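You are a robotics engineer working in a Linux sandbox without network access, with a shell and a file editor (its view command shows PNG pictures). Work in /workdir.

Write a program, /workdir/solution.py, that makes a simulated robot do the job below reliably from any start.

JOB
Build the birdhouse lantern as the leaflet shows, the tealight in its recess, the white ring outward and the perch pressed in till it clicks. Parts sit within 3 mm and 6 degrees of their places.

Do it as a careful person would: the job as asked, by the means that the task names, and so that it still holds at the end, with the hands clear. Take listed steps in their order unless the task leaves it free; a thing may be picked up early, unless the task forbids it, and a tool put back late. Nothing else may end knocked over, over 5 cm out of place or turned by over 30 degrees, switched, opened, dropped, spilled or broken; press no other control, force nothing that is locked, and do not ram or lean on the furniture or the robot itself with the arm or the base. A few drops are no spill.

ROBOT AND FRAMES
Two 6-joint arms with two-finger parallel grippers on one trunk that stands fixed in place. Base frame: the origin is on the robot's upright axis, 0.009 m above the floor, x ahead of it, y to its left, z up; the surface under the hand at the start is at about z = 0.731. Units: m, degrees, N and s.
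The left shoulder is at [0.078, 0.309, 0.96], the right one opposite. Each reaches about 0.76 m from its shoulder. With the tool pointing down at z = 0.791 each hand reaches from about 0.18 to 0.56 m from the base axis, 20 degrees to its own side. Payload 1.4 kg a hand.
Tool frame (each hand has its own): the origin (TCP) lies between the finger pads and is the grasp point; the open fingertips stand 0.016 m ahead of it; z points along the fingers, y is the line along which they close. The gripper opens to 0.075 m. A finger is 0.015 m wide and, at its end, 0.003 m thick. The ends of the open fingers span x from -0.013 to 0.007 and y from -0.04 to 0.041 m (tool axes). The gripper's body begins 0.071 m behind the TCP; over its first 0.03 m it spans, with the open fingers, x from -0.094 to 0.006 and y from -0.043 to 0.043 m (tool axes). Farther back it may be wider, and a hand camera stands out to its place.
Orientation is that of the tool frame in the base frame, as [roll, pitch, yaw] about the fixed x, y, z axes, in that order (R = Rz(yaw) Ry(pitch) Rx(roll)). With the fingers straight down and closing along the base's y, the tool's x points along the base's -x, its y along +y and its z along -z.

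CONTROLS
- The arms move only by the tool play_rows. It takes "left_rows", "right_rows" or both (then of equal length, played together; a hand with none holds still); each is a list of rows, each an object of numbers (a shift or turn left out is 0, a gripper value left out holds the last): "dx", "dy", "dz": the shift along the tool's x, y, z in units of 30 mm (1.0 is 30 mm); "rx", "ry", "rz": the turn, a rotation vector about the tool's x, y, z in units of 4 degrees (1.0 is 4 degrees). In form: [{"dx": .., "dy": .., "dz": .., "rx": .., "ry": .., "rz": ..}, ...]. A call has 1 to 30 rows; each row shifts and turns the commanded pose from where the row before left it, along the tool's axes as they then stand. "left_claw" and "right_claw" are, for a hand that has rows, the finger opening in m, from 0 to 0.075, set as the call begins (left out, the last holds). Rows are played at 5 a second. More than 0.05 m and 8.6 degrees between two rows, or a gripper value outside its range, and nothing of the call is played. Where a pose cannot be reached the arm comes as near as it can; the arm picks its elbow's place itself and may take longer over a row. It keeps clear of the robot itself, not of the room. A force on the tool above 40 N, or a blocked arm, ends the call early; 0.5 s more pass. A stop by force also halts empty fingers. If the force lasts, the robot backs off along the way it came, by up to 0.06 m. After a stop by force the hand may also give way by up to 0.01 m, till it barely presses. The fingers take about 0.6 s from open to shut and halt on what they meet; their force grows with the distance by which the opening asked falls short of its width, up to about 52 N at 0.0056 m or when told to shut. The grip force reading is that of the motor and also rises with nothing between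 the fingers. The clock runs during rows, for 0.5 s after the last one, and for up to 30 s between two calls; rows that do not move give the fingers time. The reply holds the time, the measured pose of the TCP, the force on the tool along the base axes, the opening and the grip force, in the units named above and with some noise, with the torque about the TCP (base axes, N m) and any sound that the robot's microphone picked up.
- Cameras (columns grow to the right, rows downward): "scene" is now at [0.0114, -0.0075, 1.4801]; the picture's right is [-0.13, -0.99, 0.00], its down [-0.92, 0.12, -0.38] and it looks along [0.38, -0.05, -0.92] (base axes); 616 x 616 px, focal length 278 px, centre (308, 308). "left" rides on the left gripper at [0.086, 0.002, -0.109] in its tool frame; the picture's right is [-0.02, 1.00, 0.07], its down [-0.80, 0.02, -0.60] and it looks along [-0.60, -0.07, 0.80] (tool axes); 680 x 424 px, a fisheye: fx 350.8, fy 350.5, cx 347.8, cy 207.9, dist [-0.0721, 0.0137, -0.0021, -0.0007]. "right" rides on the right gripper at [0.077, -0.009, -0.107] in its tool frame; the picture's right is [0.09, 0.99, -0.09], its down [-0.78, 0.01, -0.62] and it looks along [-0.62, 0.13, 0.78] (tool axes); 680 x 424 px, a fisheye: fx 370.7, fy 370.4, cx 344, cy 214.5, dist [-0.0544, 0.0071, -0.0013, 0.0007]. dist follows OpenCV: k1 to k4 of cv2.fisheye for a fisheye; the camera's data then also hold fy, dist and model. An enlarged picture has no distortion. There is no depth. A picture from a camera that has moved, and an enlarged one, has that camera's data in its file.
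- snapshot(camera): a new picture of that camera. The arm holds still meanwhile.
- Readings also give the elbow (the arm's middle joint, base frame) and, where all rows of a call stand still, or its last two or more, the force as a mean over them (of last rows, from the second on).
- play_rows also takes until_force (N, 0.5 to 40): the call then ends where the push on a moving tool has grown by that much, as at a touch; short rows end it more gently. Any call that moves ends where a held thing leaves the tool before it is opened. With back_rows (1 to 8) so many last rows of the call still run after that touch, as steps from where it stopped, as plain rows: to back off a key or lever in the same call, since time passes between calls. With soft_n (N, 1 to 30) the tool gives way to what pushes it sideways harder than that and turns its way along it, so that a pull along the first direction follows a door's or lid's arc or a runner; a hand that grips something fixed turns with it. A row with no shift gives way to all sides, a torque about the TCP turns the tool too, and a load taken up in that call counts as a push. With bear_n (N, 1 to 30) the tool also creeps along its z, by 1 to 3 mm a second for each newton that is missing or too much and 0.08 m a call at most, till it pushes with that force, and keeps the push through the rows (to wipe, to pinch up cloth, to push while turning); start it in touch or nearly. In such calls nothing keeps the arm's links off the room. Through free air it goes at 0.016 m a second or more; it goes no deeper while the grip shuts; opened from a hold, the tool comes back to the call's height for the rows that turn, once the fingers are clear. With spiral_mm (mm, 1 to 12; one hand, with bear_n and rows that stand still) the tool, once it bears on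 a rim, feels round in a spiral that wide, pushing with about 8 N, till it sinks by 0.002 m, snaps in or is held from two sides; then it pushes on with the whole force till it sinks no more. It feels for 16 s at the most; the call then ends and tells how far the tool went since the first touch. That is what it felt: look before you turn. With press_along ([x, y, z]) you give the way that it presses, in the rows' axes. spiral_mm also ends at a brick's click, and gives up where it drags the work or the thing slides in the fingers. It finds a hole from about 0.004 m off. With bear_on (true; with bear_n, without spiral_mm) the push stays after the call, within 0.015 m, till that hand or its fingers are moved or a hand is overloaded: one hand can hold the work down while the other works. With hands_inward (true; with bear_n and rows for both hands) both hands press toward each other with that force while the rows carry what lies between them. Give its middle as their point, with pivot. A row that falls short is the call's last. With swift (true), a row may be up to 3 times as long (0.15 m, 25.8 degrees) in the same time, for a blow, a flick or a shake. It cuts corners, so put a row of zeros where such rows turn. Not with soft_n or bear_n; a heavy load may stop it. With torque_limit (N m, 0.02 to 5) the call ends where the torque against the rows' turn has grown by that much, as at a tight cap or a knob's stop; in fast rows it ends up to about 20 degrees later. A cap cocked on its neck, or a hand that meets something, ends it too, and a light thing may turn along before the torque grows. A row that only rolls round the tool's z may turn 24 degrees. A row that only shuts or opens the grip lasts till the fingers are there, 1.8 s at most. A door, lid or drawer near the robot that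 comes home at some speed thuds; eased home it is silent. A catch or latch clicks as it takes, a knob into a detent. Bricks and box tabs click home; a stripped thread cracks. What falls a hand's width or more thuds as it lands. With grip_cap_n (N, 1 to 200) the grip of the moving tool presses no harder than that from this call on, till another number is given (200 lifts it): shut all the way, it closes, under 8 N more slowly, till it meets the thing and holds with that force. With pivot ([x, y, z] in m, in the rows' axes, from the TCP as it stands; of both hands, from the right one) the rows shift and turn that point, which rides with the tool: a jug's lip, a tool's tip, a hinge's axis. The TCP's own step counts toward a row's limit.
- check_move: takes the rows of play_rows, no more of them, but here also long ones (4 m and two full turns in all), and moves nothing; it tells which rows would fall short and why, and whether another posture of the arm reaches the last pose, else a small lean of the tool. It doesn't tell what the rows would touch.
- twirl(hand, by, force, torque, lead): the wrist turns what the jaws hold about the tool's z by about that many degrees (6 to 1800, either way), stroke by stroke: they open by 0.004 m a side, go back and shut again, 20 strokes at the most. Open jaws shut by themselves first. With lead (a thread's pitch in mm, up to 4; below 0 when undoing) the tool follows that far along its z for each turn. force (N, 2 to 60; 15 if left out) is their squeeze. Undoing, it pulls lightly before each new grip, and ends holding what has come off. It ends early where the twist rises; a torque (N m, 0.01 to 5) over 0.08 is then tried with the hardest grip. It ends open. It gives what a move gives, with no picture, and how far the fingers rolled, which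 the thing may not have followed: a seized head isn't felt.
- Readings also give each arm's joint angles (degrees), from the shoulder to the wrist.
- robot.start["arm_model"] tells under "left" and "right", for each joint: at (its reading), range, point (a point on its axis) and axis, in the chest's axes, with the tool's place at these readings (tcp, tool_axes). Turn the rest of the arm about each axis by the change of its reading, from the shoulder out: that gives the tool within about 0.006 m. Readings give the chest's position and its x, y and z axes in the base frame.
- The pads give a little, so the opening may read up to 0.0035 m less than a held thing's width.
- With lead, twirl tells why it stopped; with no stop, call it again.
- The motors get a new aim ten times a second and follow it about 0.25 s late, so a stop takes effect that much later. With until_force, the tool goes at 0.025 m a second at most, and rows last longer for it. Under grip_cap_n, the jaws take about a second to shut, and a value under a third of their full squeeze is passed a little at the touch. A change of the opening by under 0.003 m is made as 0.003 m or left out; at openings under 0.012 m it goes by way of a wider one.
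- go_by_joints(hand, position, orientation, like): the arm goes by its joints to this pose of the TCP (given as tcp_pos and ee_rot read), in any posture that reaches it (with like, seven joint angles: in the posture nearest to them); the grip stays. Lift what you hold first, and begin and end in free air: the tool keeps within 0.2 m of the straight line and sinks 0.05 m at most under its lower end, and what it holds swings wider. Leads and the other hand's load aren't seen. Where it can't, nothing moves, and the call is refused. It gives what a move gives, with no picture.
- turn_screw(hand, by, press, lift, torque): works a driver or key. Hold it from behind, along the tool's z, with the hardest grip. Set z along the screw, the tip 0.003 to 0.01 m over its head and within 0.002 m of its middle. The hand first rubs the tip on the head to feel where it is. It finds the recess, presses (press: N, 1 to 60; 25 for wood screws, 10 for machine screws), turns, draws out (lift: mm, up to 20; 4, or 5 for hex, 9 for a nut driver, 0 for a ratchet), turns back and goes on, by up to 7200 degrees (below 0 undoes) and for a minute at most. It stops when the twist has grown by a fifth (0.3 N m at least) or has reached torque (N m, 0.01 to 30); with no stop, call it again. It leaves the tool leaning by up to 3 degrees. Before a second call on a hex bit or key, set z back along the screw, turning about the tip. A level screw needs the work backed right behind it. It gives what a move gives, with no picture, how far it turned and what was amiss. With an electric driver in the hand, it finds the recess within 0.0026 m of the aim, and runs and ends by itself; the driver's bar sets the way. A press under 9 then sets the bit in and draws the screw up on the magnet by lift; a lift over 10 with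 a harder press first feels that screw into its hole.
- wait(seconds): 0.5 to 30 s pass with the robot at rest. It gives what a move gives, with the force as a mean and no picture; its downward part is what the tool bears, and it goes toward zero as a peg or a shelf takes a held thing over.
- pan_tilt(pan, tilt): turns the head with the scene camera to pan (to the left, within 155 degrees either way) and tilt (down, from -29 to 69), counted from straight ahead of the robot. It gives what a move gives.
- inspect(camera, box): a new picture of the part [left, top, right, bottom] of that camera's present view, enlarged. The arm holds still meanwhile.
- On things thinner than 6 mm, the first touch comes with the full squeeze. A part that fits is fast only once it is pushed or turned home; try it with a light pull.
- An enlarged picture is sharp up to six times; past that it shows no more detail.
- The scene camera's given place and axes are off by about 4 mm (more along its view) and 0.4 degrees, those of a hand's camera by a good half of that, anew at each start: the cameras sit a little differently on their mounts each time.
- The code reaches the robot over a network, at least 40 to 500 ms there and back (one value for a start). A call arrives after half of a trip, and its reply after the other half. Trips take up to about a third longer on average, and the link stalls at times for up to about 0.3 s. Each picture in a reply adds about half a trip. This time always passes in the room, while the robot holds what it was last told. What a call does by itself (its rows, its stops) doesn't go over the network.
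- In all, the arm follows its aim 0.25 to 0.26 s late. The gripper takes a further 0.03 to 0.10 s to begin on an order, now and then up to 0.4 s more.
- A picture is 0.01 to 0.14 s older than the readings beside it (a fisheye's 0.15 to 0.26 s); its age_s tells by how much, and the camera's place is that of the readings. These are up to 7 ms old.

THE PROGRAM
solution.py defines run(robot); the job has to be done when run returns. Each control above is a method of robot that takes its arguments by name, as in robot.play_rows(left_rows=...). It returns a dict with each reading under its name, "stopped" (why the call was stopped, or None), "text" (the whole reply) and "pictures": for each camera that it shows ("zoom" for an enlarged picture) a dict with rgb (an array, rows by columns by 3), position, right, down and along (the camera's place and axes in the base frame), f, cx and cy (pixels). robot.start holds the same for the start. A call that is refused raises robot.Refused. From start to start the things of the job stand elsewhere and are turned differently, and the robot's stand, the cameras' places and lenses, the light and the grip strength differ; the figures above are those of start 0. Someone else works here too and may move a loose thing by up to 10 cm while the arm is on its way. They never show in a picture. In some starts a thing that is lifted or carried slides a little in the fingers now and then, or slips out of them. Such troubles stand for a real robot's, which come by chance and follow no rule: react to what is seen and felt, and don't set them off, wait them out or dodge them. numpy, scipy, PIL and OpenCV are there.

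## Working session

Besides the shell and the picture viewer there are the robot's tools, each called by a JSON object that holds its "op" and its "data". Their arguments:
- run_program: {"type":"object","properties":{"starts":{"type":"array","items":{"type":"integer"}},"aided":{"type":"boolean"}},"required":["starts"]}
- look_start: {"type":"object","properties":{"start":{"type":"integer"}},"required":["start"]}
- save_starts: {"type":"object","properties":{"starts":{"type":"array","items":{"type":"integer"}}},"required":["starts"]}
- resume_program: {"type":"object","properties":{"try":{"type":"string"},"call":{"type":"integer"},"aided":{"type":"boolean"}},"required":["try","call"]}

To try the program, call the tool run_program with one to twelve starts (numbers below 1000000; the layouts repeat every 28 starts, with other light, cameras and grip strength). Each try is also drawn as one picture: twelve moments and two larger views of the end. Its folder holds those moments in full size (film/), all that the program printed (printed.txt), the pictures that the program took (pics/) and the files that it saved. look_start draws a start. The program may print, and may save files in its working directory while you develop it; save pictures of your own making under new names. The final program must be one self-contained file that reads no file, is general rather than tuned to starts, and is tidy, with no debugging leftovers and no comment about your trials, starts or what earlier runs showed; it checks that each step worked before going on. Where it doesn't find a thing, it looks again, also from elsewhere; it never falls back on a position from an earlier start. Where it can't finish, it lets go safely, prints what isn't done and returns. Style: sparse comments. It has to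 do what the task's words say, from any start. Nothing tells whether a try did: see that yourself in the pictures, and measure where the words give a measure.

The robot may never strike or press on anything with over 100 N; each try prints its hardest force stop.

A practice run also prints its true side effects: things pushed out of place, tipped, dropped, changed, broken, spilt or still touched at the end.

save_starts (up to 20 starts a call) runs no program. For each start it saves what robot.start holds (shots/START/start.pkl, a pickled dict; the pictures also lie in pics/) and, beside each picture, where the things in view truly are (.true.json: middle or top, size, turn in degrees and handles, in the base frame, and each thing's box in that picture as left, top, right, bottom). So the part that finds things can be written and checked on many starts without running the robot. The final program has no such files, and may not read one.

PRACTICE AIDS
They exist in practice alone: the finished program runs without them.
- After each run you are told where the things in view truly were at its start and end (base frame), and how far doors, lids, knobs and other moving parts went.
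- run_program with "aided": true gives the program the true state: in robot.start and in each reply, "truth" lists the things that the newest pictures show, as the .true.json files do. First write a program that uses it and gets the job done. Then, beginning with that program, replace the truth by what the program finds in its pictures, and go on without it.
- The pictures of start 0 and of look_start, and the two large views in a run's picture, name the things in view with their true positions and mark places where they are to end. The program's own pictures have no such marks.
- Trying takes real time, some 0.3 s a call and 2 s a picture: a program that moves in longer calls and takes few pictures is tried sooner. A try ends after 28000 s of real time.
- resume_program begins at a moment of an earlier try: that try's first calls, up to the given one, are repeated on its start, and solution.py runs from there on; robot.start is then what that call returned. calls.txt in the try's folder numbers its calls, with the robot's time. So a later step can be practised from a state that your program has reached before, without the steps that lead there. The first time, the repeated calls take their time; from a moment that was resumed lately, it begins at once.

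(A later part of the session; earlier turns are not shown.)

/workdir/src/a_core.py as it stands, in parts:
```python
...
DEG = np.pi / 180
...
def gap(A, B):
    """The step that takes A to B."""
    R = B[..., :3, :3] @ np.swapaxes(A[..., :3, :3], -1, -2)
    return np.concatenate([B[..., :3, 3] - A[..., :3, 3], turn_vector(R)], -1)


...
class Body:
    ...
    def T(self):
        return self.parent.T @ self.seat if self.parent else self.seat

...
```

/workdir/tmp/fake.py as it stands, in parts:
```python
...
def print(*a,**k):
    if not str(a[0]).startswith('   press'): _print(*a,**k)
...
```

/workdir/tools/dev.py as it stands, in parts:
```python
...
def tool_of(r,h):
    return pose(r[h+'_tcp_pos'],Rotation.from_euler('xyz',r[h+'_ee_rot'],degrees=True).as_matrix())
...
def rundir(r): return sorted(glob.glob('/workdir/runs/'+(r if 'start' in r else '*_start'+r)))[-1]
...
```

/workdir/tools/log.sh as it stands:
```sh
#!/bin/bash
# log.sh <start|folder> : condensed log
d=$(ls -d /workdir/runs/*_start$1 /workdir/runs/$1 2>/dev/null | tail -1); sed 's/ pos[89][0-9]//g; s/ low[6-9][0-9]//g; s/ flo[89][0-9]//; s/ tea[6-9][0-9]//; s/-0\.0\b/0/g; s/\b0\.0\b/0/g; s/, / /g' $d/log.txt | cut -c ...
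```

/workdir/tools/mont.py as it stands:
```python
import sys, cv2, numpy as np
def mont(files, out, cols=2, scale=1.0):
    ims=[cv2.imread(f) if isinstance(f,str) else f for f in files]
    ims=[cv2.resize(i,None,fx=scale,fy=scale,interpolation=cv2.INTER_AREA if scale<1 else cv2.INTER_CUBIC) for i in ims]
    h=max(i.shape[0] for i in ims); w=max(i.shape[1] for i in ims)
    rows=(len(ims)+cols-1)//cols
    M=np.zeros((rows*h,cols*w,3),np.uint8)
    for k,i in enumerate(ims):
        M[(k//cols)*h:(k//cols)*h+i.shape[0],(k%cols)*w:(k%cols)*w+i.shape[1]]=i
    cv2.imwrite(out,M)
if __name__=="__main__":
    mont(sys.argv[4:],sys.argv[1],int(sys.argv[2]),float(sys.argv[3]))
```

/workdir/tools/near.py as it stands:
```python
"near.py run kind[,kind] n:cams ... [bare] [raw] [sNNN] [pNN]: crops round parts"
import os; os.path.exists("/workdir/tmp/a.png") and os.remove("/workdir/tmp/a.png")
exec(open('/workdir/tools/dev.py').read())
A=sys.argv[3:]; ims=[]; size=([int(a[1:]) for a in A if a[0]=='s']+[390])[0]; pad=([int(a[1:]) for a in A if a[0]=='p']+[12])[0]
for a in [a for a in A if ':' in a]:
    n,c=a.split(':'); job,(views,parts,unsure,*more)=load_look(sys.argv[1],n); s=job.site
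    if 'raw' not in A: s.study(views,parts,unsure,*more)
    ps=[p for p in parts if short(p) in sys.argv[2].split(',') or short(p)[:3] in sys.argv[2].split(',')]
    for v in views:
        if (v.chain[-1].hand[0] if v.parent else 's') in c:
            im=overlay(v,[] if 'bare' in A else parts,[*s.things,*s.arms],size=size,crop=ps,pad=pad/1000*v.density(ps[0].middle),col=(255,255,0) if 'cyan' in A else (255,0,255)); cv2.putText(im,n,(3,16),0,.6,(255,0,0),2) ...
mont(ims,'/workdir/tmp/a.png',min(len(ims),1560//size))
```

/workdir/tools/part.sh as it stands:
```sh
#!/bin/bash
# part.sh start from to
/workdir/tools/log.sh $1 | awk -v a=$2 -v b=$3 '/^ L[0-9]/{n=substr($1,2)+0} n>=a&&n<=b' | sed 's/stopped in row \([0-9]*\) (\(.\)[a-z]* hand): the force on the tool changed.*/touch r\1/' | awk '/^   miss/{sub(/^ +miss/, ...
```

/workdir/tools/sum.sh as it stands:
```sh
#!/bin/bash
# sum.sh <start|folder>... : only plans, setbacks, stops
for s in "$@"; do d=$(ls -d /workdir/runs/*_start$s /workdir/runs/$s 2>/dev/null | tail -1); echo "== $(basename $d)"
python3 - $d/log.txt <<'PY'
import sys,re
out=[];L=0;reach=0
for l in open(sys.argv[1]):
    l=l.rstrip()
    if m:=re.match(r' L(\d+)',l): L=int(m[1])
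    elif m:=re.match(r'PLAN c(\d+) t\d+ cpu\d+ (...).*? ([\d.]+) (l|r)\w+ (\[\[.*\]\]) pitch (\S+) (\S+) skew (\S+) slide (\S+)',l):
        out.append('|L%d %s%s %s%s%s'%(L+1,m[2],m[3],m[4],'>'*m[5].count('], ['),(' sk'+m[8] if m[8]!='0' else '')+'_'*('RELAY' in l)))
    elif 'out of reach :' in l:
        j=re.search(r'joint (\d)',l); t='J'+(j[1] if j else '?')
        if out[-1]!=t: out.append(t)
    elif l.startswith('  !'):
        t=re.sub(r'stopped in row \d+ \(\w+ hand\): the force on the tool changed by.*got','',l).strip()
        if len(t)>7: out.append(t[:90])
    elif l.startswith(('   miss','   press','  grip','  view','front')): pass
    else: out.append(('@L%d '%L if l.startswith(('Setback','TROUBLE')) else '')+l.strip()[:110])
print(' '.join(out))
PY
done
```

{"op": "run_program", "data": {"starts": [5,7,12,13,16,21]}}

```text
start 5: the program ran to its end; ended at 1056 s after 783 calls; force stops 0; side effects: none; picture: runs/039_start5/film.png
truly, at the start (base frame, m): birdhouse floor middle [0.367, -0.013, 0.754], turned 86.0 degrees; corner post middle [0.547, 0.338, 0.797], turned -96.0 degrees; corner post middle [0.615, 0.338, 0.797], turned -85.0 degrees; corner post middle [0.547, 0.277, 0.797], turned 90.0 degrees; corner post middle [0.615, 0.277, 0.797], turned -180.0 degrees; entrance wall middle [0.59, -0.033, 0.814], turned -86.0 degrees; low wall middle [0.524, -0.037, 0.792], turned 94.0 degrees; low wall middle [0.532, -0.152, 0.792], turned 94.0 degrees; gable wall middle [0.597, -0.147, 0.814], turned -86.0 degrees; roof middle [0.396, 0.235, 0.784], turned 116.0 degrees; wooden bird middle [0.475, -0.254, 0.77], turned 73.0 degrees; battery tealight middle [0.497, 0.065, 0.764], turned 15.0 degrees; perch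 middle [0.42, -0.177, 0.753], turned -74.0 degrees; warp roller middle [0.388, 0.407, 0.761], turned -27.0 degrees; post rack middle [0.581, 0.256, 0.754], turned -90.0 degrees; napkin holder middle [0.457, -0.493, 0.759], turned -75.0 degrees
truly, at the end (base frame, m): birdhouse floor middle [0.362, -0.015, 0.754], turned 84.0 degrees; corner post middle [0.399, -0.071, 0.797], turned -96.0 degrees; corner post middle [0.313, -0.061, 0.797], turned 173.0 degrees; corner post middle [0.41, 0.031, 0.797], turned -7.0 degrees; corner post middle [0.324, 0.04, 0.797], turned 85.0 degrees; entrance wall middle [0.404, -0.02, 0.825], turned 84.0 degrees; low wall middle [0.366, 0.036, 0.803], turned 174.0 degrees; low wall middle [0.355, -0.066, 0.803], turned -7.0 degrees; gable wall middle [0.318, -0.01, 0.825], turned -96.0 degrees; roof middle [0.396, 0.235, 0.784], turned 116.0 degrees; wooden bird middle [0.475, -0.254, 0.77], turned 73.0 degrees; battery tealight middle [0.362, -0.015, 0.776], turned 138.0 degrees; perch middle [0.423, -0.022, 0.803], turned 83.0 degrees; warp roller middle [0.301, 0.48, 0.761], turned 0.0 degrees; bead cup middle [0.274, 0.628, 0.756], turned -36.0 degrees; warp roller middle [0.388, 0.407, 0.761], turned -27.0 degrees

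start 7: the program ran to its end; ended at 1079 s after 848 calls; force stops 0; side effects: none; picture: runs/039_start7/film.png
truly, at the start (base frame, m): birdhouse floor middle [0.494, -0.001, 0.746], turned -94.0 degrees; corner post middle [0.42, 0.139, 0.786], turned -73.0 degrees; corner post middle [0.358, 0.129, 0.786], turned 96.0 degrees; corner post middle [0.411, 0.195, 0.786], turned 7.0 degrees; corner post middle [0.349, 0.185, 0.786], turned 9.0 degrees; entrance wall middle [0.572, -0.279, 0.802], turned -112.0 degrees; low wall middle [0.556, -0.157, 0.781], turned 68.0 degrees; low wall middle [0.516, -0.256, 0.781], turned 68.0 degrees; gable wall middle [0.612, -0.18, 0.802], turned -112.0 degrees; roof middle [0.58, 0.185, 0.774], turned -102.0 degrees; wooden bird middle [0.636, 0.3, 0.761], turned -177.0 degrees; battery tealight middle [0.388, -0.196, 0.756], turned -97.0 degrees; perch middle [0.382, -0.067, 0.745], turned -91.0 degrees; post rack middle [0.377, 0.209, 0.746], turned 99.0 degrees; wall rack middle [0.566, -0.219, 0.747], turned -112.0 degrees; warp roller middle [0.4, 0.409, 0.753], turned 4.0 degrees
truly, at the end (base frame, m): birdhouse floor middle [0.497, -0.015, 0.746], turned -100.0 degrees; corner post middle [0.449, -0.055, 0.786], turned 169.0 degrees; corner post middle [0.466, 0.038, 0.786], turned 80.0 degrees; corner post middle [0.545, 0.024, 0.786], turned -10.0 degrees; corner post middle [0.528, -0.07, 0.786], turned -101.0 degrees; entrance wall middle [0.537, -0.022, 0.813], turned 80.0 degrees; low wall middle [0.489, -0.062, 0.792], turned -10.0 degrees; low wall middle [0.505, 0.031, 0.792], turned -10.0 degrees; gable wall middle [0.458, -0.009, 0.813], turned -100.0 degrees; roof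 middle [0.58, 0.185, 0.774], turned -102.0 degrees; wooden bird middle [0.636, 0.3, 0.761], turned -177.0 degrees; battery tealight middle [0.497, -0.016, 0.766], turned -100.0 degrees; perch middle [0.554, -0.025, 0.791], turned 78.0 degrees; bead cup middle [0.294, 0.574, 0.75], turned -118.0 degrees; thumb nut middle [0.283, 0.641, 0.745], turned -141.0 degrees; warp roller middle [0.322, 0.429, 0.753], turned 18.0 degrees

start 12: the program ran to its end; ended at 988 s after 719 calls; force stops 0; side effects: none; picture: runs/039_start12/film.png
truly, at the start (base frame, m): birdhouse floor middle [0.486, 0.113, 0.752], turned -82.0 degrees; corner post middle [0.264, 0.255, 0.792], turned 97.0 degrees; corner post middle [0.327, 0.263, 0.792], turned 2.0 degrees; corner post middle [0.271, 0.198, 0.792], turned -78.0 degrees; corner post middle [0.334, 0.206, 0.792], turned -173.0 degrees; entrance wall middle [0.56, -0.082, 0.808], turned -73.0 degrees; low wall middle [0.501, -0.1, 0.787], turned 107.0 degrees; low wall middle [0.532, -0.203, 0.787], turned 107.0 degrees; gable wall middle [0.591, -0.185, 0.808], turned -73.0 degrees; roof middle [0.461, 0.318, 0.78], turned -80.0 degrees; wooden bird middle [0.577, 0.251, 0.767], turned 11.0 degrees; battery tealight middle [0.283, 0.045, 0.762], turned -94.0 degrees; perch middle [0.371, 0.024, 0.751], turned -58.0 degrees; napkin holder middle [0.425, -0.431, 0.758], turned -86.0 degrees; post rack middle [0.305, 0.183, 0.752], turned -83.0 degrees; warp roller middle [0.258, 0.466, 0.76], turned 7.0 degrees
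truly, at the end (base frame, m): birdhouse floor middle [0.509, 0.193, 0.752], turned -61.0 degrees; corner post middle [0.451, 0.215, 0.792], turned 119.0 degrees; corner post middle [0.497, 0.131, 0.792], turned -151.0 degrees; corner post middle [0.521, 0.254, 0.792], turned 27.0 degrees; corner post middle [0.568, 0.171, 0.792], turned -61.0 degrees; entrance wall middle [0.631, 0.216, 0.777], turned 173.0 degrees; low wall middle [0.486, 0.234, 0.798], turned -150.0 degrees; low wall middle [0.533, 0.151, 0.798], turned -150.0 degrees; gable wall middle [0.474, 0.173, 0.819], turned -61.0 degrees; roof middle [0.453, 0.337, 0.78], turned -71.0 degrees; wooden bird middle [0.588, 0.235, 0.756], turned -7.0 degrees; battery tealight middle [0.51, 0.193, 0.773], turned 59.0 degrees; perch middle [0.615, 0.196, 0.765], turned -119.0 degrees; warp roller middle [0.258, 0.466, 0.76], turned 7.0 degrees; bead cup middle [0.275, 0.639, 0.755], turned -82.0 degrees; warp roller middle [0.365, 0.487, 0.76], turned 17.0 degrees

start 13: the program ran to its end; ended at 586 s after 432 calls; force stops 0; side effects: none; picture: runs/039_start13/film.png
truly, at the start (base frame, m): birdhouse floor middle [0.39, 0.05, 0.742], turned 165.0 degrees; corner post middle [0.47, 0.344, 0.785], turned 6.0 degrees; corner post middle [0.537, 0.36, 0.785], turned 105.0 degrees; corner post middle [0.485, 0.283, 0.785], turned 5.0 degrees; corner post middle [0.551, 0.3, 0.785], turned -166.0 degrees; entrance wall middle [0.644, -0.154, 0.803], turned -83.0 degrees; low wall middle [0.565, -0.047, 0.78], turned 97.0 degrees; low wall middle [0.58, -0.162, 0.78], turned 97.0 degrees; gable wall middle [0.63, -0.039, 0.803], turned -83.0 degrees; roof middle [0.359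, 0.338, 0.772], turned -89.0 degrees; wooden bird middle [0.628, 0.199, 0.758], turned 143.0 degrees; battery tealight middle [0.449, -0.187, 0.753], turned -21.0 degrees; perch middle [0.526, 0.059, 0.741], turned -91.0 degrees; napkin holder middle [0.509, -0.403, 0.746], turned -110.0 degrees; post rack middle [0.523, 0.271, 0.742], turned -76.0 degrees; warp roller middle [0.316, 0.523, 0.749], turned 8.0 degrees
truly, at the end (base frame, m): birdhouse floor middle [0.39, 0.05, 0.742], turned 164.0 degrees; corner post middle [0.428, -0.006, 0.785], turned -105.0 degrees; corner post middle [0.452, 0.078, 0.785], turned -14.0 degrees; corner post middle [0.329, 0.022, 0.785], turned 164.0 degrees; corner post middle [0.352, 0.106, 0.785], turned 75.0 degrees; entrance wall middle [0.638, -0.158, 0.802], turned -89.0 degrees; low wall middle [0.341, 0.064, 0.791], turned 75.0 degrees; low wall middle [0.572, -0.159, 0.78], turned 91.0 degrees; gable wall middle [0.636, -0.043, 0.802], turned -89.0 degrees; roof middle [0.359, 0.338, 0.772], turned -89.0 degrees; wooden bird middle [0.628, 0.199, 0.758], turned 143.0 degrees; battery tealight middle [0.391, 0.051, 0.764], turned 13.0 degrees; perch middle [0.526, 0.059, 0.741], turned -91.0 degrees; warp roller middle [0.316, 0.523, 0.749], turned 8.0 degrees; bead cup middle [0.332, 0.644, 0.744], turned -110.0 degrees; warp roller middle [0.409, 0.534, 0.749], turned -12.0 degrees

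start 16: the program ran to its end; ended at 1040 s after 789 calls; force stops 0; side effects: none; picture: runs/039_start16/film.png
truly, at the start (base frame, m): birdhouse floor middle [0.41, 0.096, 0.74], turned -124.0 degrees; corner post middle [0.531, 0.403, 0.78], turned 99.0 degrees; corner post middle [0.593, 0.413, 0.78], turned 10.0 degrees; corner post middle [0.54, 0.346, 0.78], turned 99.0 degrees; corner post middle [0.602, 0.357, 0.78], turned -85.0 degrees; entrance wall middle [0.607, -0.04, 0.796], turned -90.0 degrees; low wall middle [0.547, -0.04, 0.775], turned 90.0 degrees; low wall middle [0.546, -0.146, 0.775], turned 90.0 degrees; gable wall middle [0.607, -0.146, 0.796], turned -90.0 degrees; roof middle [0.427, 0.268, 0.768], turned 170.0 degrees; wooden bird middle [0.363, -0.131, 0.756], turned -92.0 degrees; battery tealight middle [0.621, 0.099, 0.75], turned 40.0 degrees; perch middle [0.482, -0.132, 0.739], turned -49.0 degrees; napkin holder middle [0.475, -0.442, 0.746], turned -95.0 degrees; warp roller middle [0.36, 0.471, 0.747], turned -23.0 degrees; post rack middle [0.574, 0.333, 0.74], turned -81.0 degrees
truly, at the end (base frame, m): birdhouse floor middle [0.43, 0.105, 0.74], turned -126.0 degrees; corner post middle [0.37, 0.091, 0.78], turned 142.0 degrees; corner post middle [0.426, 0.167, 0.78], turned 56.0 degrees; corner post middle [0.49, 0.121, 0.78], turned -36.0 degrees; entrance wall middle [0.398, 0.129, 0.806], turned -126.0 degrees; low wall middle [0.458, 0.144, 0.786], turned 145.0 degrees; low wall middle [0.402, 0.067, 0.786], turned -36.0 degrees; gable wall middle [0.462, 0.083, 0.806], turned -126.0 degrees; roof middle [0.43, 0.106, 0.85], turned -126.0 degrees; wooden bird middle [0.432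, 0.109, 0.898], turned -125.0 degrees; battery tealight middle [0.429, 0.105, 0.761], turned 93.0 degrees; perch middle [0.384, 0.14, 0.785], turned -126.0 degrees; warp roller middle [0.36, 0.471, 0.747], turned -23.0 degrees

start 21: the program ran to its end; ended at 1377 s after 976 calls; force stops 0; side effects: none; picture: runs/039_start21/film.png
truly, at the start (base frame, m): birdhouse floor middle [0.519, -0.077, 0.741], turned -134.0 degrees; corner post middle [0.716, 0.142, 0.781], turned 146.0 degrees; corner post middle [0.77, 0.108, 0.781], turned -33.0 degrees; corner post middle [0.685, 0.094, 0.781], turned 57.0 degrees; corner post middle [0.738, 0.059, 0.781], turned 141.0 degrees; entrance wall middle [0.42, -0.344, 0.797], turned -124.0 degrees; low wall middle [0.429, -0.22, 0.776], turned 56.0 degrees; low wall middle [0.369, -0.31, 0.776], turned 56.0 degrees; gable wall middle [0.48, -0.255, 0.797], turned -124.0 degrees; roof middle [0.498, 0.142, 0.769], turned 151.0 degrees; wooden bird middle [0.39, -0.011, 0.757], turned 56.0 degrees; battery tealight middle [0.35, -0.08, 0.751], turned -62.0 degrees; perch middle [0.308, -0.233, 0.74], turned -83.0 degrees; wall rack middle [0.426, -0.283, 0.742], turned -124.0 degrees; warp roller middle [0.569, 0.397, 0.748], turned 8.0 degrees; bead cup middle [0.648, 0.465, 0.744], turned -111.0 degrees
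truly, at the end (base frame, m): birdhouse floor middle [0.525, -0.083, 0.741], turned -135.0 degrees; corner post middle [0.463, -0.088, 0.781], turned 134.0 degrees; corner post middle [0.588, -0.077, 0.781], turned -48.0 degrees; corner post middle [0.531, -0.02, 0.781], turned 46.0 degrees; corner post middle [0.52, -0.145, 0.781], turned -135.0 degrees; entrance wall middle [0.497, -0.054, 0.808], turned -135.0 degrees; low wall middle [0.492, -0.117, 0.787], turned -45.0 degrees; low wall middle [0.56, -0.049, 0.787], turned 135.0 degrees; gable wall middle [0.553, -0.112, 0.808], turned -135.0 degrees; roof middle [0.526, -0.084, 0.852], turned 45.0 degrees; wooden bird middle [0.529, -0.081, 0.901], turned -136.0 degrees; battery tealight middle [0.526, -0.082, 0.762], turned -69.0 degrees; perch middle [0.484, -0.042, 0.787], turned -135.0 degrees; napkin holder middle [0.162, -0.456, 0.747], turned -123.0 degrees; bead handle middle [0.304, -0.664, 0.751], turned -43.0 degrees; bead handle middle [0.403, -0.55, 0.751], turned -39.0 degrees
```

```bash
cd /workdir && tools/sum.sh 5 7 12 13 16 21 | sed 's/Setback: the /!/g'
```

```text
== 039_start5
|L1 tea0.2 l |L9 pos0.0 l |L17 pos0.1 l |L31 pos0.1 l @L30 !post faces another way |L31 pos0.1 l |L40 pos0.1 l @L41 !post faces another way |L42 pos7.5 l>> @L41 !post faces another way |L42 pos7.5 l>> @L41 !post faces another way |L42 pos1.2 l |L50 low0.1 r |L60 low0.4 l |L68 ent8.1 l>> |L82 gab3.5 r sk-10 |L90 per6.9 r_ |L95 per3.3 r !c726 heard: snap @L120 !perch did not stay in its place refound perch 0.33205867386988314 [0.3651 0.1786 0.7472] 2.091309789151873e-06 DRAG c742 perch right [ 58. -16.] refound perch 0.28342939988829463 [0.3628 0.1791 0.7472] 2.091309789151873e-06 dragged [59.5 -15.7 -0.0 | 0.0 0.0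 1.0] |L122 per10.5 r sk-15 @L122 !perch is not where it was refound perch 0.2362373941127277 [0.3656 0.1787 0.7472] 0.0 |L123 per13.5 r sk-15 @L123 !perch is not where it was UNDONE ['perch', 'roof', 'bird'] END calls 783 scale 1.023 level 0.7400
== 039_start7
|L1 tea0.3 r |L15 pos0.0 l @L14 !post faces another way |L15 pos0.0 l |L32 pos0.1 l |L42 pos0.1 l |L52 pos0.1 r |L60 low0.2 r |L68 low0.5 r |L84 ent7.8 r>> |L98 gab0.2 r |L106 per9.0 l_ |L111 per5.2 r !c775 heard: snap @L128 !perch did not stay in its place refound perch 0.4743294374266338 [0.5266 0.1599 0.7426] 3.4150945850063763e-06 |L129 per10.1 r @L131 !perch does not sit in the hand as planned !c804 stopped in row 3 (right hand): the held thing left the tool; the commanded pose is n @L131 !perch slipped out of the fingers refound perch 0.21852119742848036 [0.6333 0.1399 0.7426] 2.2588727439225506e-06 |L132 per9.9 r @L132 !perch is not where it was refound perch 0.27606109947105567 [0.6198 0.1118 0.7426] 0.0 |L133 per12.9 r @L133 !perch is not where it was refound perch 0.13301963651624768 [ 0.5228 -0.066   0.7426] 1.2074182697257333e-06 |L134 per15.8 r @L134 !perch is not where it was UNDONE ['perch', 'roof', 'bird'] END calls 848 scale 0.951 level 0.7359
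== 039_start12
|L1 tea0.1 l |L13 pos0.0 l @L12 !post faces another way |L13 pos0.0 l |L26 pos0.0 l |L34 pos0.0 l |L46 pos0.1 l |L56 low1.5 l |L64 low0.6 r |L72 ent9.6 l>> |L90 gab4.1 l |L98 per8.3 r_ |L103 per4.9 l !c651 heard: snap @L112 !perch did not stay in its place refound perch 0.22094127566062996 [0.5271 0.3005 0.7601] 5.0509930079323e-06 |L113 per6.4 l @L114 !fingers missed the perch refound perch 0.20731702763332538 [0.5269 0.3003 0.7601] 2.561320938754782e-06 |L115 per14.2 l_ @L117 !perch does not sit in the hand as planned !c699 stopped in row 6 (left hand): the held thing left the tool; the commanded pose is no @L117 !perch slipped out of the fingers refound bird 0.27637777759181437 [0.5851 0.2644 0.7596] 90.0000001715748 refound perch 0.5215469146820928 [0.4852 0.2755 0.7601] 4.7536104815230715e-06 @L117 !perch is out of reach refound bird 0.27908941098080636 [0.5853 0.2644 0.7596] 90.00000018104818 @L117 !perch is out of reach UNDONE ['perch', 'roof', 'bird'] END calls 719 scale 0.950 level 0.7534
== 039_start13
|L1 tea0.1 r |L9 pos0.0 l @L9 !post faces another way |L10 pos0.0 l |L29 pos0.0 l |L37 pos0.0 l |L45 pos0.0 l |L53 low1.5 l |L61 low4.2 r sk-10 !c353 stopped in row 5 (right hand): the held thing left the tool; the commanded pose is n @L62 !low wall slipped out of the fingers refound low wall 0.7665885419280867 [ 0.5738 -0.1552  0.7347] 6.533764969176265 |L63 low6.1 r sk-15 !c374 stopped in row 5 (right hand): the held thing left the tool; the commanded pose is n @L64 !low wall slipped out of the fingers refound low wall 0.2771118720309363 [ 0.5723 -0.1565  0.7353] 7.880804202180725 |L65 low3.1 r sk-5 @L65 !low wall is not where it was refound low wall 0.2586249835232788 [ 0.5721 -0.156   0.7354] 8.081186649430217 |L66 low4.5 r @L66 !low wall is not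 where it was refound low wall 0.28296175719532835 [ 0.5714 -0.1556  0.7354] 8.739824087860097 |L67 low4.7 r @L67 !low wall is not where it was refound low wall 0.2836596682794291 [ 0.5708 -0.1549  0.7354] 8.90869247843215 |L68 low5.0 r> @L68 !low wall is not where it was UNDONE ['low wall', 'entrance wall', 'gable wall', 'perch', 'roof', 'bird'] END calls 432 scale 1.025 level 0.7299
== 039_start16
|L1 tea0.7 l |L13 pos0.0 l |L23 pos0.0 l |L31 pos0.1 l @L30 !post faces another way |L31 pos0.1 l |L46 pos0.1 l |L56 low0.9 r |L70 low2.3 l sk5 |L78 ent4.7 r sk-5 !c472 right hand out of reach, : row 2 (row 2: the arm can't take that pose from this post @L88 !entrance wall sticks |L89 ent1.7 r |L94 gab3.0 r sk-10 |L102 per5.6 r_ |L107 per2.2 l !c674 heard: snap |L117 roo0.0 l |L125 bir0.6 r UNDONE [] END calls 789 scale 0.948 level 0.7260
== 039_start21
|L1 tea0.2 r |L13 pos3.0 l |L21 pos3.0 l DRAG c178 post rack left [-35.   9.] dragged [1.0 0.6 -0.3 | 0.0 -0.0 0.1] DRAG c198 post rack left [-36.   8.] dragged [0.1 0.1 -0.3 | 0.0 -0.0 0.2] DRAG c218 post rack left [-36.   8.] dragged [0.0 0.2 -0.2 | 0.0 -0.0 0.1] DRAG c239 post rack left [-36.   8.] dragged [-0.6 0.3 -0.0 | 0.0 -0.0 0.0] |L35 pos6.1 l |L47 pos10.5 l>> @L62 !post did not stay in its place refound post 0.7270492058694823 [ 0.514  -0.1446  0.7443] 2.7862337528839e-05 |L63 pos0.0 r @L63 !post faces another way |L64 pos0.4 r @L65 !post has shifted |L66 pos0.6 r |L80 low0.2 r |L88 low5.4 r> |L99 ent0.1 r |L111 gab0.1 r |L119 per5.0 r_ @L119 !perch is not where it was |L120 per6.5 r_ |L125 per3.0 l !c857 heard: snap |L135 roo0.4 l |L143 bir5.8 l> UNDONE [] END calls 976 scale 0.951 level 0.7351
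```

```bash
cd /workdir && tools/part.sh 13 60 66 | cut -c1-250; cat > tools/tr.py <<'EOF'
"tr.py run hand from to: readings per call"
exec(open('/workdir/tools/dev.py').read())
tr=pickle.load(open(rundir(sys.argv[1])+'/trace.pkl','rb')); h={'l':'left','r':'right'}[sys.argv[2]]
for c in range(int(sys.argv[3]),int(sys.argv[4])+1):
    if c in tr:
        r=tr[c]; T=tool_of(r,h); g=gap(T,r[h+'_aim'])
        print(c,'%.1f %.1f %.1f'%tuple(T[:3,3]*1000),'lead %.1f %.1f %.1f|%.1f %.1f %.1f'%(*g[:3]*1000,*g[3:]/DEG),'F %.0f %.0f %.0f'%tuple(r[h+'_wrist_force']),'w %.1f %.0fN'%(r[h+'_grip_width']*1000,r[h+'_grasp_force']))
EOF
python3 tools/tr.py 13 r 343 356;python3 tools/tr.py 13 r 368 375; python3 tools/near.py 039_start13 low,wal 61:r 62:r 63:r 64:r 65:rs
```

```text
 L60 c342 lr low52 low[0.4 -0.2 0|0 -0.2 0.6]
PLAN c342 t602 cpu55 low wall 4.2 right [[14.0 0 74.0]] pitch 50 50 skew -10 slide 0 [51.  0.] 
 L61 c347 sr walR83 gab88 ent95 r[-2.6 5.1 1.7|-0.1 0.1 0.8] low[0.1 0.3 0.2|0.2 0 -0.2]
 L62 c349 r low59 r[-0.7 0.6 1.2|0.1 0.1 0]
  grip c352 6.1 mm 4.1 N
  !c353 stopped in row 5 (right hand): the held thing left the tool; the commanded pose is now the measured one
Setback: the low wall slipped out of the fingers
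   refound low wall 0.7665885419280867 [ 0.5738 -0.1552  0.7347] 6.533764969176265
PLAN c362 t641 cpu67 low wall 6.1 right [[0 0 72.0]] pitch 50 50 skew -15 slide 0 [51.  0.] 
 L63 c367 sr walR80 gab85 ent94 low[0.3 1.4 0.6|0.5 0.3 -0.5]
 L64 c369 r low48
  grip c373 10.7 mm 3.9 N
  !c374 stopped in row 5 (right hand): the held thing left the tool; the commanded pose is now the measured one
Setback: the low wall slipped out of the fingers
   refound low wall 0.2771118720309363 [ 0.5723 -0.1565  0.7353] 7.880804202180725
PLAN c383 t676 cpu70 low wall 3.1 right [[-14.0 0 74.0]] pitch 50 50 skew -5 slide 0.01 [51.  0.] 
  view dropped scene
  view dropped right
 L65 c388 sr  low[0 0 0|0 0 0]
Setback: the low wall is not where it was
   refound low wall 0.2586249835232788 [ 0.5721 -0.156   0.7354] 8.081186649430217
PLAN c397 t697 cpu72 low wall 4.5 right [[-26.0 0 74.0]] pitch 70 70 skew 0 slide 0.02 [51.  0.] 
  view dropped scene
  view dropped right
 L66 c402 sr  low[0 0 0|0 0 0]
Setback: the low wall is not where it was
   refound low wall 0.28296175719532835 [ 0.5714 -0.1556  0.7354] 8.739824087860097
PLAN c411 t718 cpu74 low wall 4.7 right [[26.0 0 74.0]] pitch 70 70 skew 0 slide 0.02 [51.  0.] 
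  view dropped scene
  view dropped right
343 376.0 -306.1 924.9 lead 1.7 2.5 1.1|0.1 -0.2 0.4 F -2 2 -1 w 51.5 0N
344 376.0 -305.6 925.3 lead 1.7 2.0 0.7|0.1 -0.2 0.4 F 2 -1 -0 w 29.6 0N
345 575.8 -178.8 863.7 lead -3.0 0.6 -2.6|-0.5 0.3 0.1 F 0 1 1 w 29.6 0N
348 572.0 -173.2 837.0 lead 1.7 0.5 3.4|-0.2 -0.3 -0.2 F 0 -1 -1 w 29.6 0N
350 579.0 -161.5 823.1 lead 0.4 0.8 -0.4|-0.3 0.1 -0.3 F -6 -0 -0 w 29.6 0N
351 578.0 -161.5 819.5 lead 0.1 1.0 -0.6|-0.3 0.1 0.0 F 1 -1 2 w 29.6 0N
352 578.6 -161.0 819.1 lead -0.5 0.5 -0.2|-0.3 0.2 -0.0 F 5 -0 3 w 6.1 4N
353 578.0 -161.1 839.9 lead 0.0 0.6 4.0|-0.2 -0.4 0.1 F 2 -0 -0 w 0.0 19N
354 578.0 -161.1 840.0 lead 0.0 0.0 -0.1|0.0 0.0 0.0 F 1 -1 -0 w 0.0 19N
355 94.5 -516.3 1043.4 lead 0.9 -0.5 0.1|0.3 0.1 -0.2 F 0 -2 2 w 0.0 19N
368 582.0 -184.9 841.9 lead -1.0 1.8 -3.5|-0.1 0.2 -0.1 F -3 -0 1 w 35.0 0N
370 581.4 -168.8 816.0 lead -0.9 -0.9 -3.5|-0.3 0.5 0.0 F -0 -1 2 w 35.0 0N
371 583.2 -171.6 815.8 lead -2.5 -0.8 -3.3|-0.3 0.4 0.3 F -6 -0 1 w 35.0 0N
372 579.2 -171.5 812.8 lead -0.1 -0.8 -0.1|-0.2 -0.3 0.4 F 6 -1 -2 w 35.0 0N
373 580.8 -171.9 815.0 lead -1.7 -0.4 -2.3|-0.2 0.1 0.1 F 0 -0 1 w 10.7 4N
374 580.0 -171.6 837.6 lead -1.0 -0.8 0.1|-0.4 0.0 -0.1 F -2 1 -2 w 0.0 24N
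375 579.9 -171.4 837.2 lead 0.1 -0.2 0.4|-0.0 -0.1 0.0 F -0 -0 -0 w 0.0 24N
```

View /workdir/tmp/a.png

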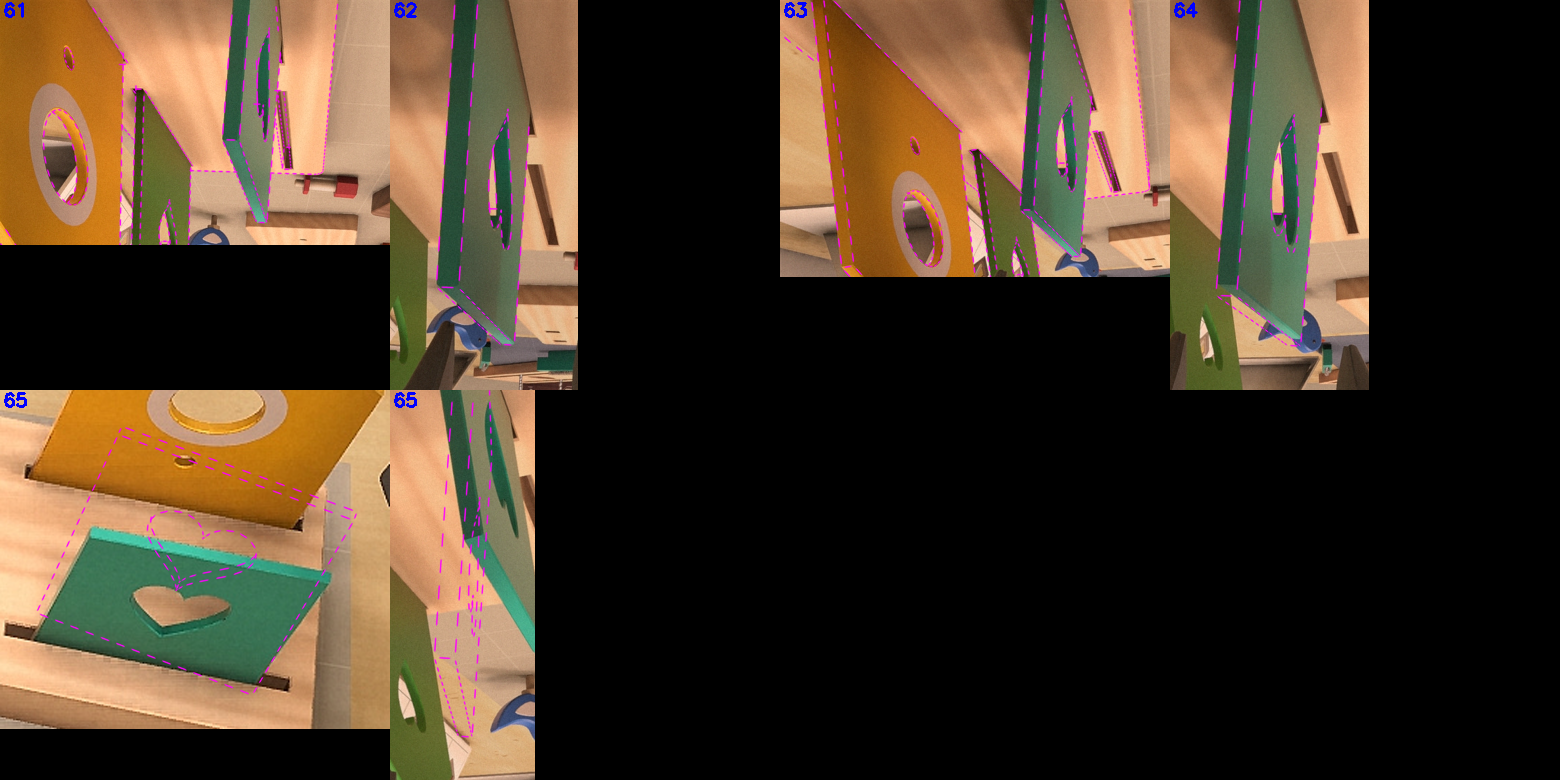

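```bash
cd /workdir && tools/part.sh 5 95 120 | cut -c1-200| sed 's/ ent[0-9]*//;s/ gab[0-9]*//;s/ pos[0-9]*//g'; tools/part.sh 7 126 128 | cut -c1-200;  tools/part.sh 12 111 112 | cut -c1-200; tools/part.sh 21 58 62 | cut -c1-200; python3 tools/tr.py 21 l 181 190
```

```text
 L95 c565 sr per93 r[-0.9 -1.6 0.5|-0.4 0.2 -0.1] per[-0.1 0.1 0|0 0 0.1]
 L96 c567 r per92
  grip c571 15.1 mm 55.8 N
  grip c573 15.1 mm 55.5 N
 L97 c574 r per*90 per*[-0.1 0.3 -0.7|-0.1 -0.3 0.3]
  view dropped right
 L98 c579 slr per*83 l[-3.2 -3.8 2.0|-0.8 0.6 0] per*[-1.9 0.3 -0.8|0.3 -0.1 0.5]
  grip c581 0 mm 39.3 N
 L99 c585 slr per*47 l[2.7 -1.5 -1.3|0.9 -0.5 -0.7] r[2.2 -0.4 -0.4|-0.2 0.5 -0.9] M [-0.4 2.1 23.1] [0.6 -1.1 -0.1] [0 2 0]
 L100 c594 slr per*21 M [0.1 -1.1 4.9] [-0.2 0.2 -0.1] [0 -1 -1]
 L101 c603 lr flo70 low48 low59 tea13 r[4.6 -1.1 -1.4|-0.5 -1.0 -0.6] flo[-1.7 -0.8 0|0 0 0.6] ent[-1.2 0.1 -0.2|-2.4 0 -0.4] lo M [1.5 -2.9 5.1] [1.9 -0.3 0.2] [1 
 L102 c608 slr per*18 M [-0.1 -0.5 2.5] [-0.5 0.3 0.2] [1 -3 1]
 L103 c613 lr tea21 r[3.4 -1.2 -2.7|-0.8 0.2 -1.0] flo[-1.9 -1.1 0|0 0 0.3] low[0.4 1.4 0.1|0 0.9 0.4] M [0.2 -2.1 4.1] [0.8 0.1 -0.1] [0 -1 4]
 L104 c620 slr per*21 flo[1.6 1.0 0|0 0 -0.4] low[-0.3 -1.3 -0.1|0 -1.0 -0.3] M [-0.5 1.0 3.1] [-2.2 -0.2 -0.1] [0 0 -1]
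  !c624 touch r5
 L105 c628 lr flo72 r[1.2 -0.4 -1.5|-0.3 0.4 -0.5] flo[-1.4 -0.6 0|0 0 0.1] M [0.6 -0.5 3.4] [1.4 0.3 0.3] [1 0 3]
 L106 c634 slr per*19 M [-1.2 1.1 2.9] [-1.5 0.1 0.3] [1 -3 3]
  !c641 touch r7
 L107 c645 lr r[2.5 -1.1 -2.3|-0.7 0.2 -0.8] flo[-1.5 -1.2 0|0 0 0.4] M [1.1 -1.3 3.8] [1.7 -0.1 0.1] [1 -2 4]
 L108 c652 slr per*18 flo[1.5 1.1 0|0 0 -0.5] M [-1.1 1.5 2.7] [-2.3 0.2 0] [0 -1 -3]
  !c656 touch r8
 L109 c660 lr tea59 r[1.9 -1.5 -2.6|-0.7 0.1 -0.6] flo[-1.6 -1.1 0|0 0 0.3] M [1.0 -2.3 3.5] [1.7 -0.7 0.2] [1 -2 3]
 L110 c665 slr per*19 flo[1.1 1.0 0|0 0 -0.3] low[-0.3 -1.2 -0.1|0 -1.2 -0.3] M [-1.3 -0.2 2.6] [-1.0 0.5 0] [1 -2 3]
  !c671 touch r6
 L111 c675 lr r[1.6 -0.8 -2.4|-0.6 0.3 -0.6] flo[-1.2 -1.4 0|0 0 0.1] M [-0.1 -1.4 3.5] [1.1 -0.1 0] [1 -1 4]
 L112 c681 slr per*22 flo[1.2 1.3 0|0 0 -0.2] M [-2.4 0.1 3.0] [-1.0 0.4 0.3] [1 -3 1]
 L113 c690 lr r[3.0 -1.1 -2.1|-0.6 0 -0.8] flo[-1.2 -0.8 0|0 0 0.4] M [0.8 -0.9 3.7] [0.3 -0.7 0.1] [0 -1 -1]
 L114 c697 slr per*21 flo[1.2 0.8 0|0 0 -0.4] M [-1.6 -0.5 2.5] [-1.5 0.5 0.3] [-1 1 -4]
  !c701 touch r4
 L115 c705 lr flo77 r[2.6 -1.3 -3.2|-0.7 0 -0.8] flo[-1.1 -0.8 0|0 0 0.4] M [-2.3 -0.5 3.7] [1.6 -0.5 0] [1 -2 5]
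 L116 c710 slr per*20 r[1.1 -1.8 -0.2|0 -0.1 -0.2] M [-3.0 -0.3 4.0] [-1.5 0.4 0.1] [1 -1 2]
 L117 c716 lr flo70 M [1.6 0.2 -3.2] [1.1 0.4 -0.1] [1 -2 4]
 L118 c720 lr flo70 r[2.9 -0.5 -2.5|-0.5 -0.1 -0.7] flo[-2.5 -1.1 0|0 0 -0.3] M [2.4 -1.4 -2.6] [2.0 0.2 0.4] [1 -1 6]
 L119 c725 lr flo66 tea54 r[6.2 0.1 -0.7|-0.2 -0.9 -0.9] flo[-2.0 -0.6 0|0 0 -0.4] M [2.6 -1.4 -3.2] [-0.2 0.4 0.2] [0 2 8]
  !c726 heard: snap
 L120 c732 lr tea55 r[-0.5 1.5 -0.4|-0.3 -0.1 0] per[0 0 0|0 0 0]
Setback: the perch did not stay in its place
   refound perch 0.33205867386988314 [0.3651 0.1786 0.7472] 2.091309789151873e-06
DRAG c742 perch right [ 58. -16.]
  grip c744 0 mm 43.4 N

 L126 c768 lr gab72 ent57 low57 pos51 pos79 tea58 r[2.1 -0.7 -0.8|-0.1 0.2 -0.6] ent[1.7 0 -0.1|-1.4 0 0.2] M [-1.5 -0.8 -4.9] [1.5 0.4 0.3] [1 -2 9]
 L127 c773 lr gab77 ent72 low33 pos74 l[-1.5 0.3 -1.0|0.2 0.6 -0.4] r[4.5 -1.9 0.6|0 -0.7 -0.7] M [-1.3 -0.4 -5.3] [0.7 0.1 0.2] [0 -2 12]
  !c775 heard: snap
 L128 c781 lr gab65 ent78 l[1.2 2.0 -0.7|0.1 0 0.5] r[-0.2 2.0 0.2|0.3 0.2 0.4] flo[-2.7 -1.2 -0.1|0 0 -1.7] per[0 0 0|0 0 0]
Setback: the perch did not stay in its place
   refound perch 0.4743294374266338 [0.5266 0.1599 0.7426] 3.4150945850063763e-06
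PLAN c790 t1453 cpu146 perch 10.1 right [[-30.0 0 0]] pitch 3 3 skew 0 slide 0 [ 0. -2.] 

 L111 c650 lr flo76 gab39 ent85 low33 pos53 l[4.6 1.6 0.5|-0.3 -0.5 0.5] r[-1.6 2.5 -0.2|0.1 0.3 0.8] flo[-2.1 0.2 0|0 0 0.6] M [-0.6 -0.3 -4.9] [1.1 -0.4 -0.1] [-1 -2 9]
  !c651 heard: snap
 L112 c657 lr flo72 gab80 ent91 l[0.6 -2.6 0.3|0.1 0.1 -0.1] flo[-1.7 1.1 0|0 0 0.7] ent[-1.1 -0.6 0.1|2.1 0 0.5] per[0 0 0|0 0 0]
Setback: the perch did not stay in its place
   refound perch 0.22094127566062996 [0.5271 0.3005 0.7601] 5.0509930079323e-06
PLAN c667 t1361 cpu122 perch 6.4 left [[-30.0 0 0]] pitch 1 1 skew 0 slide 0 [ 0. -2.] 

 L58 c397 lr pos*93 l[1.5 0.3 1.1|-0.1 -0.3 0.4] pos*[0.5 0.5 -0.3|0.4 0.2 0.7] M [1.3 -1.2 -0.6] [0.1 -0.2 -0.9] [0 0 3]
 L59 c404 slr pos*93 l[1.0 1.2 -0.3|0.1 -0.1 0.3] pos*[-0.5 -0.5 0.2|0 -0.1 -0.5] M [1.7 0.3 5.4] [0 0.1 0.5] [1 -4 1]
 L60 c412 lr pos*95 l[1.3 -0.1 1.0|-0.2 -0.3 0.2] pos*[0.7 0.3 -0.2|0.3 0.3 0.6] M [0.7 -0.4 -6.4] [0.4 -0.3 -0.5] [0 3 1]
 L61 c415 lr pos*93 l[0.1 -0.8 1.5|-0.2 -0.2 -0.1] pos*[-0.5 -0.4 0.2|-0.1 -0.1 0] M [0.3 -0.3 -9.6] [0.1 -0.2 0] [0 4 1]
 L62 c419 lr l[-0.9 -1.3 0.1|-0.1 -0.1 -0.3] pos[-0.5 -1.0 0|-0.1 -0.6 -5.1]
Setback: the post did not stay in its place
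   refound post 0.7270492058694823 [ 0.514  -0.1446  0.7443] 2.7862337528839e-05
PLAN c429 t876 cpu103 post 0 right [[0 0 67.0]] pitch 20 20 skew 0 slide 0 [-48. -40.] 
181 659.3 85.1 792.5 lead 2.5 -0.1 -3.0|-0.3 0.3 0.2 F -7 2 0 w 0.0 38N
184 660.1 84.6 766.7 lead 2.5 -1.4 0.3|-0.2 -0.5 -0.5 F -6 2 2 w 0.0 38N
185 661.0 83.6 766.7 lead 2.3 -1.8 2.6|-0.3 -0.2 -0.4 F 6 -2 -1 w 0.0 38N
186 662.7 82.4 770.3 lead 0.3 -0.9 1.3|-0.3 0.2 -0.2 F -4 2 -0 w 0.0 38N
187 656.1 84.0 761.7 lead -15.6 5.5 -18.9|1.9 3.6 -0.5 F -6 4 11 w 0.0 38N
188 618.1 94.9 749.9 lead -12.7 3.5 -7.1|1.2 3.0 -0.9 F 8 -2 0 w 0.0 38N
189 617.3 95.9 767.7 lead 0.8 -1.0 4.2|-0.4 -0.6 -0.0 F 6 -2 -2 w 0.0 38N
190 617.0 96.0 767.3 lead 1.1 -1.1 4.6|-0.4 -0.6 -0.0 F 5 -2 -1 w 0.0 38N
```

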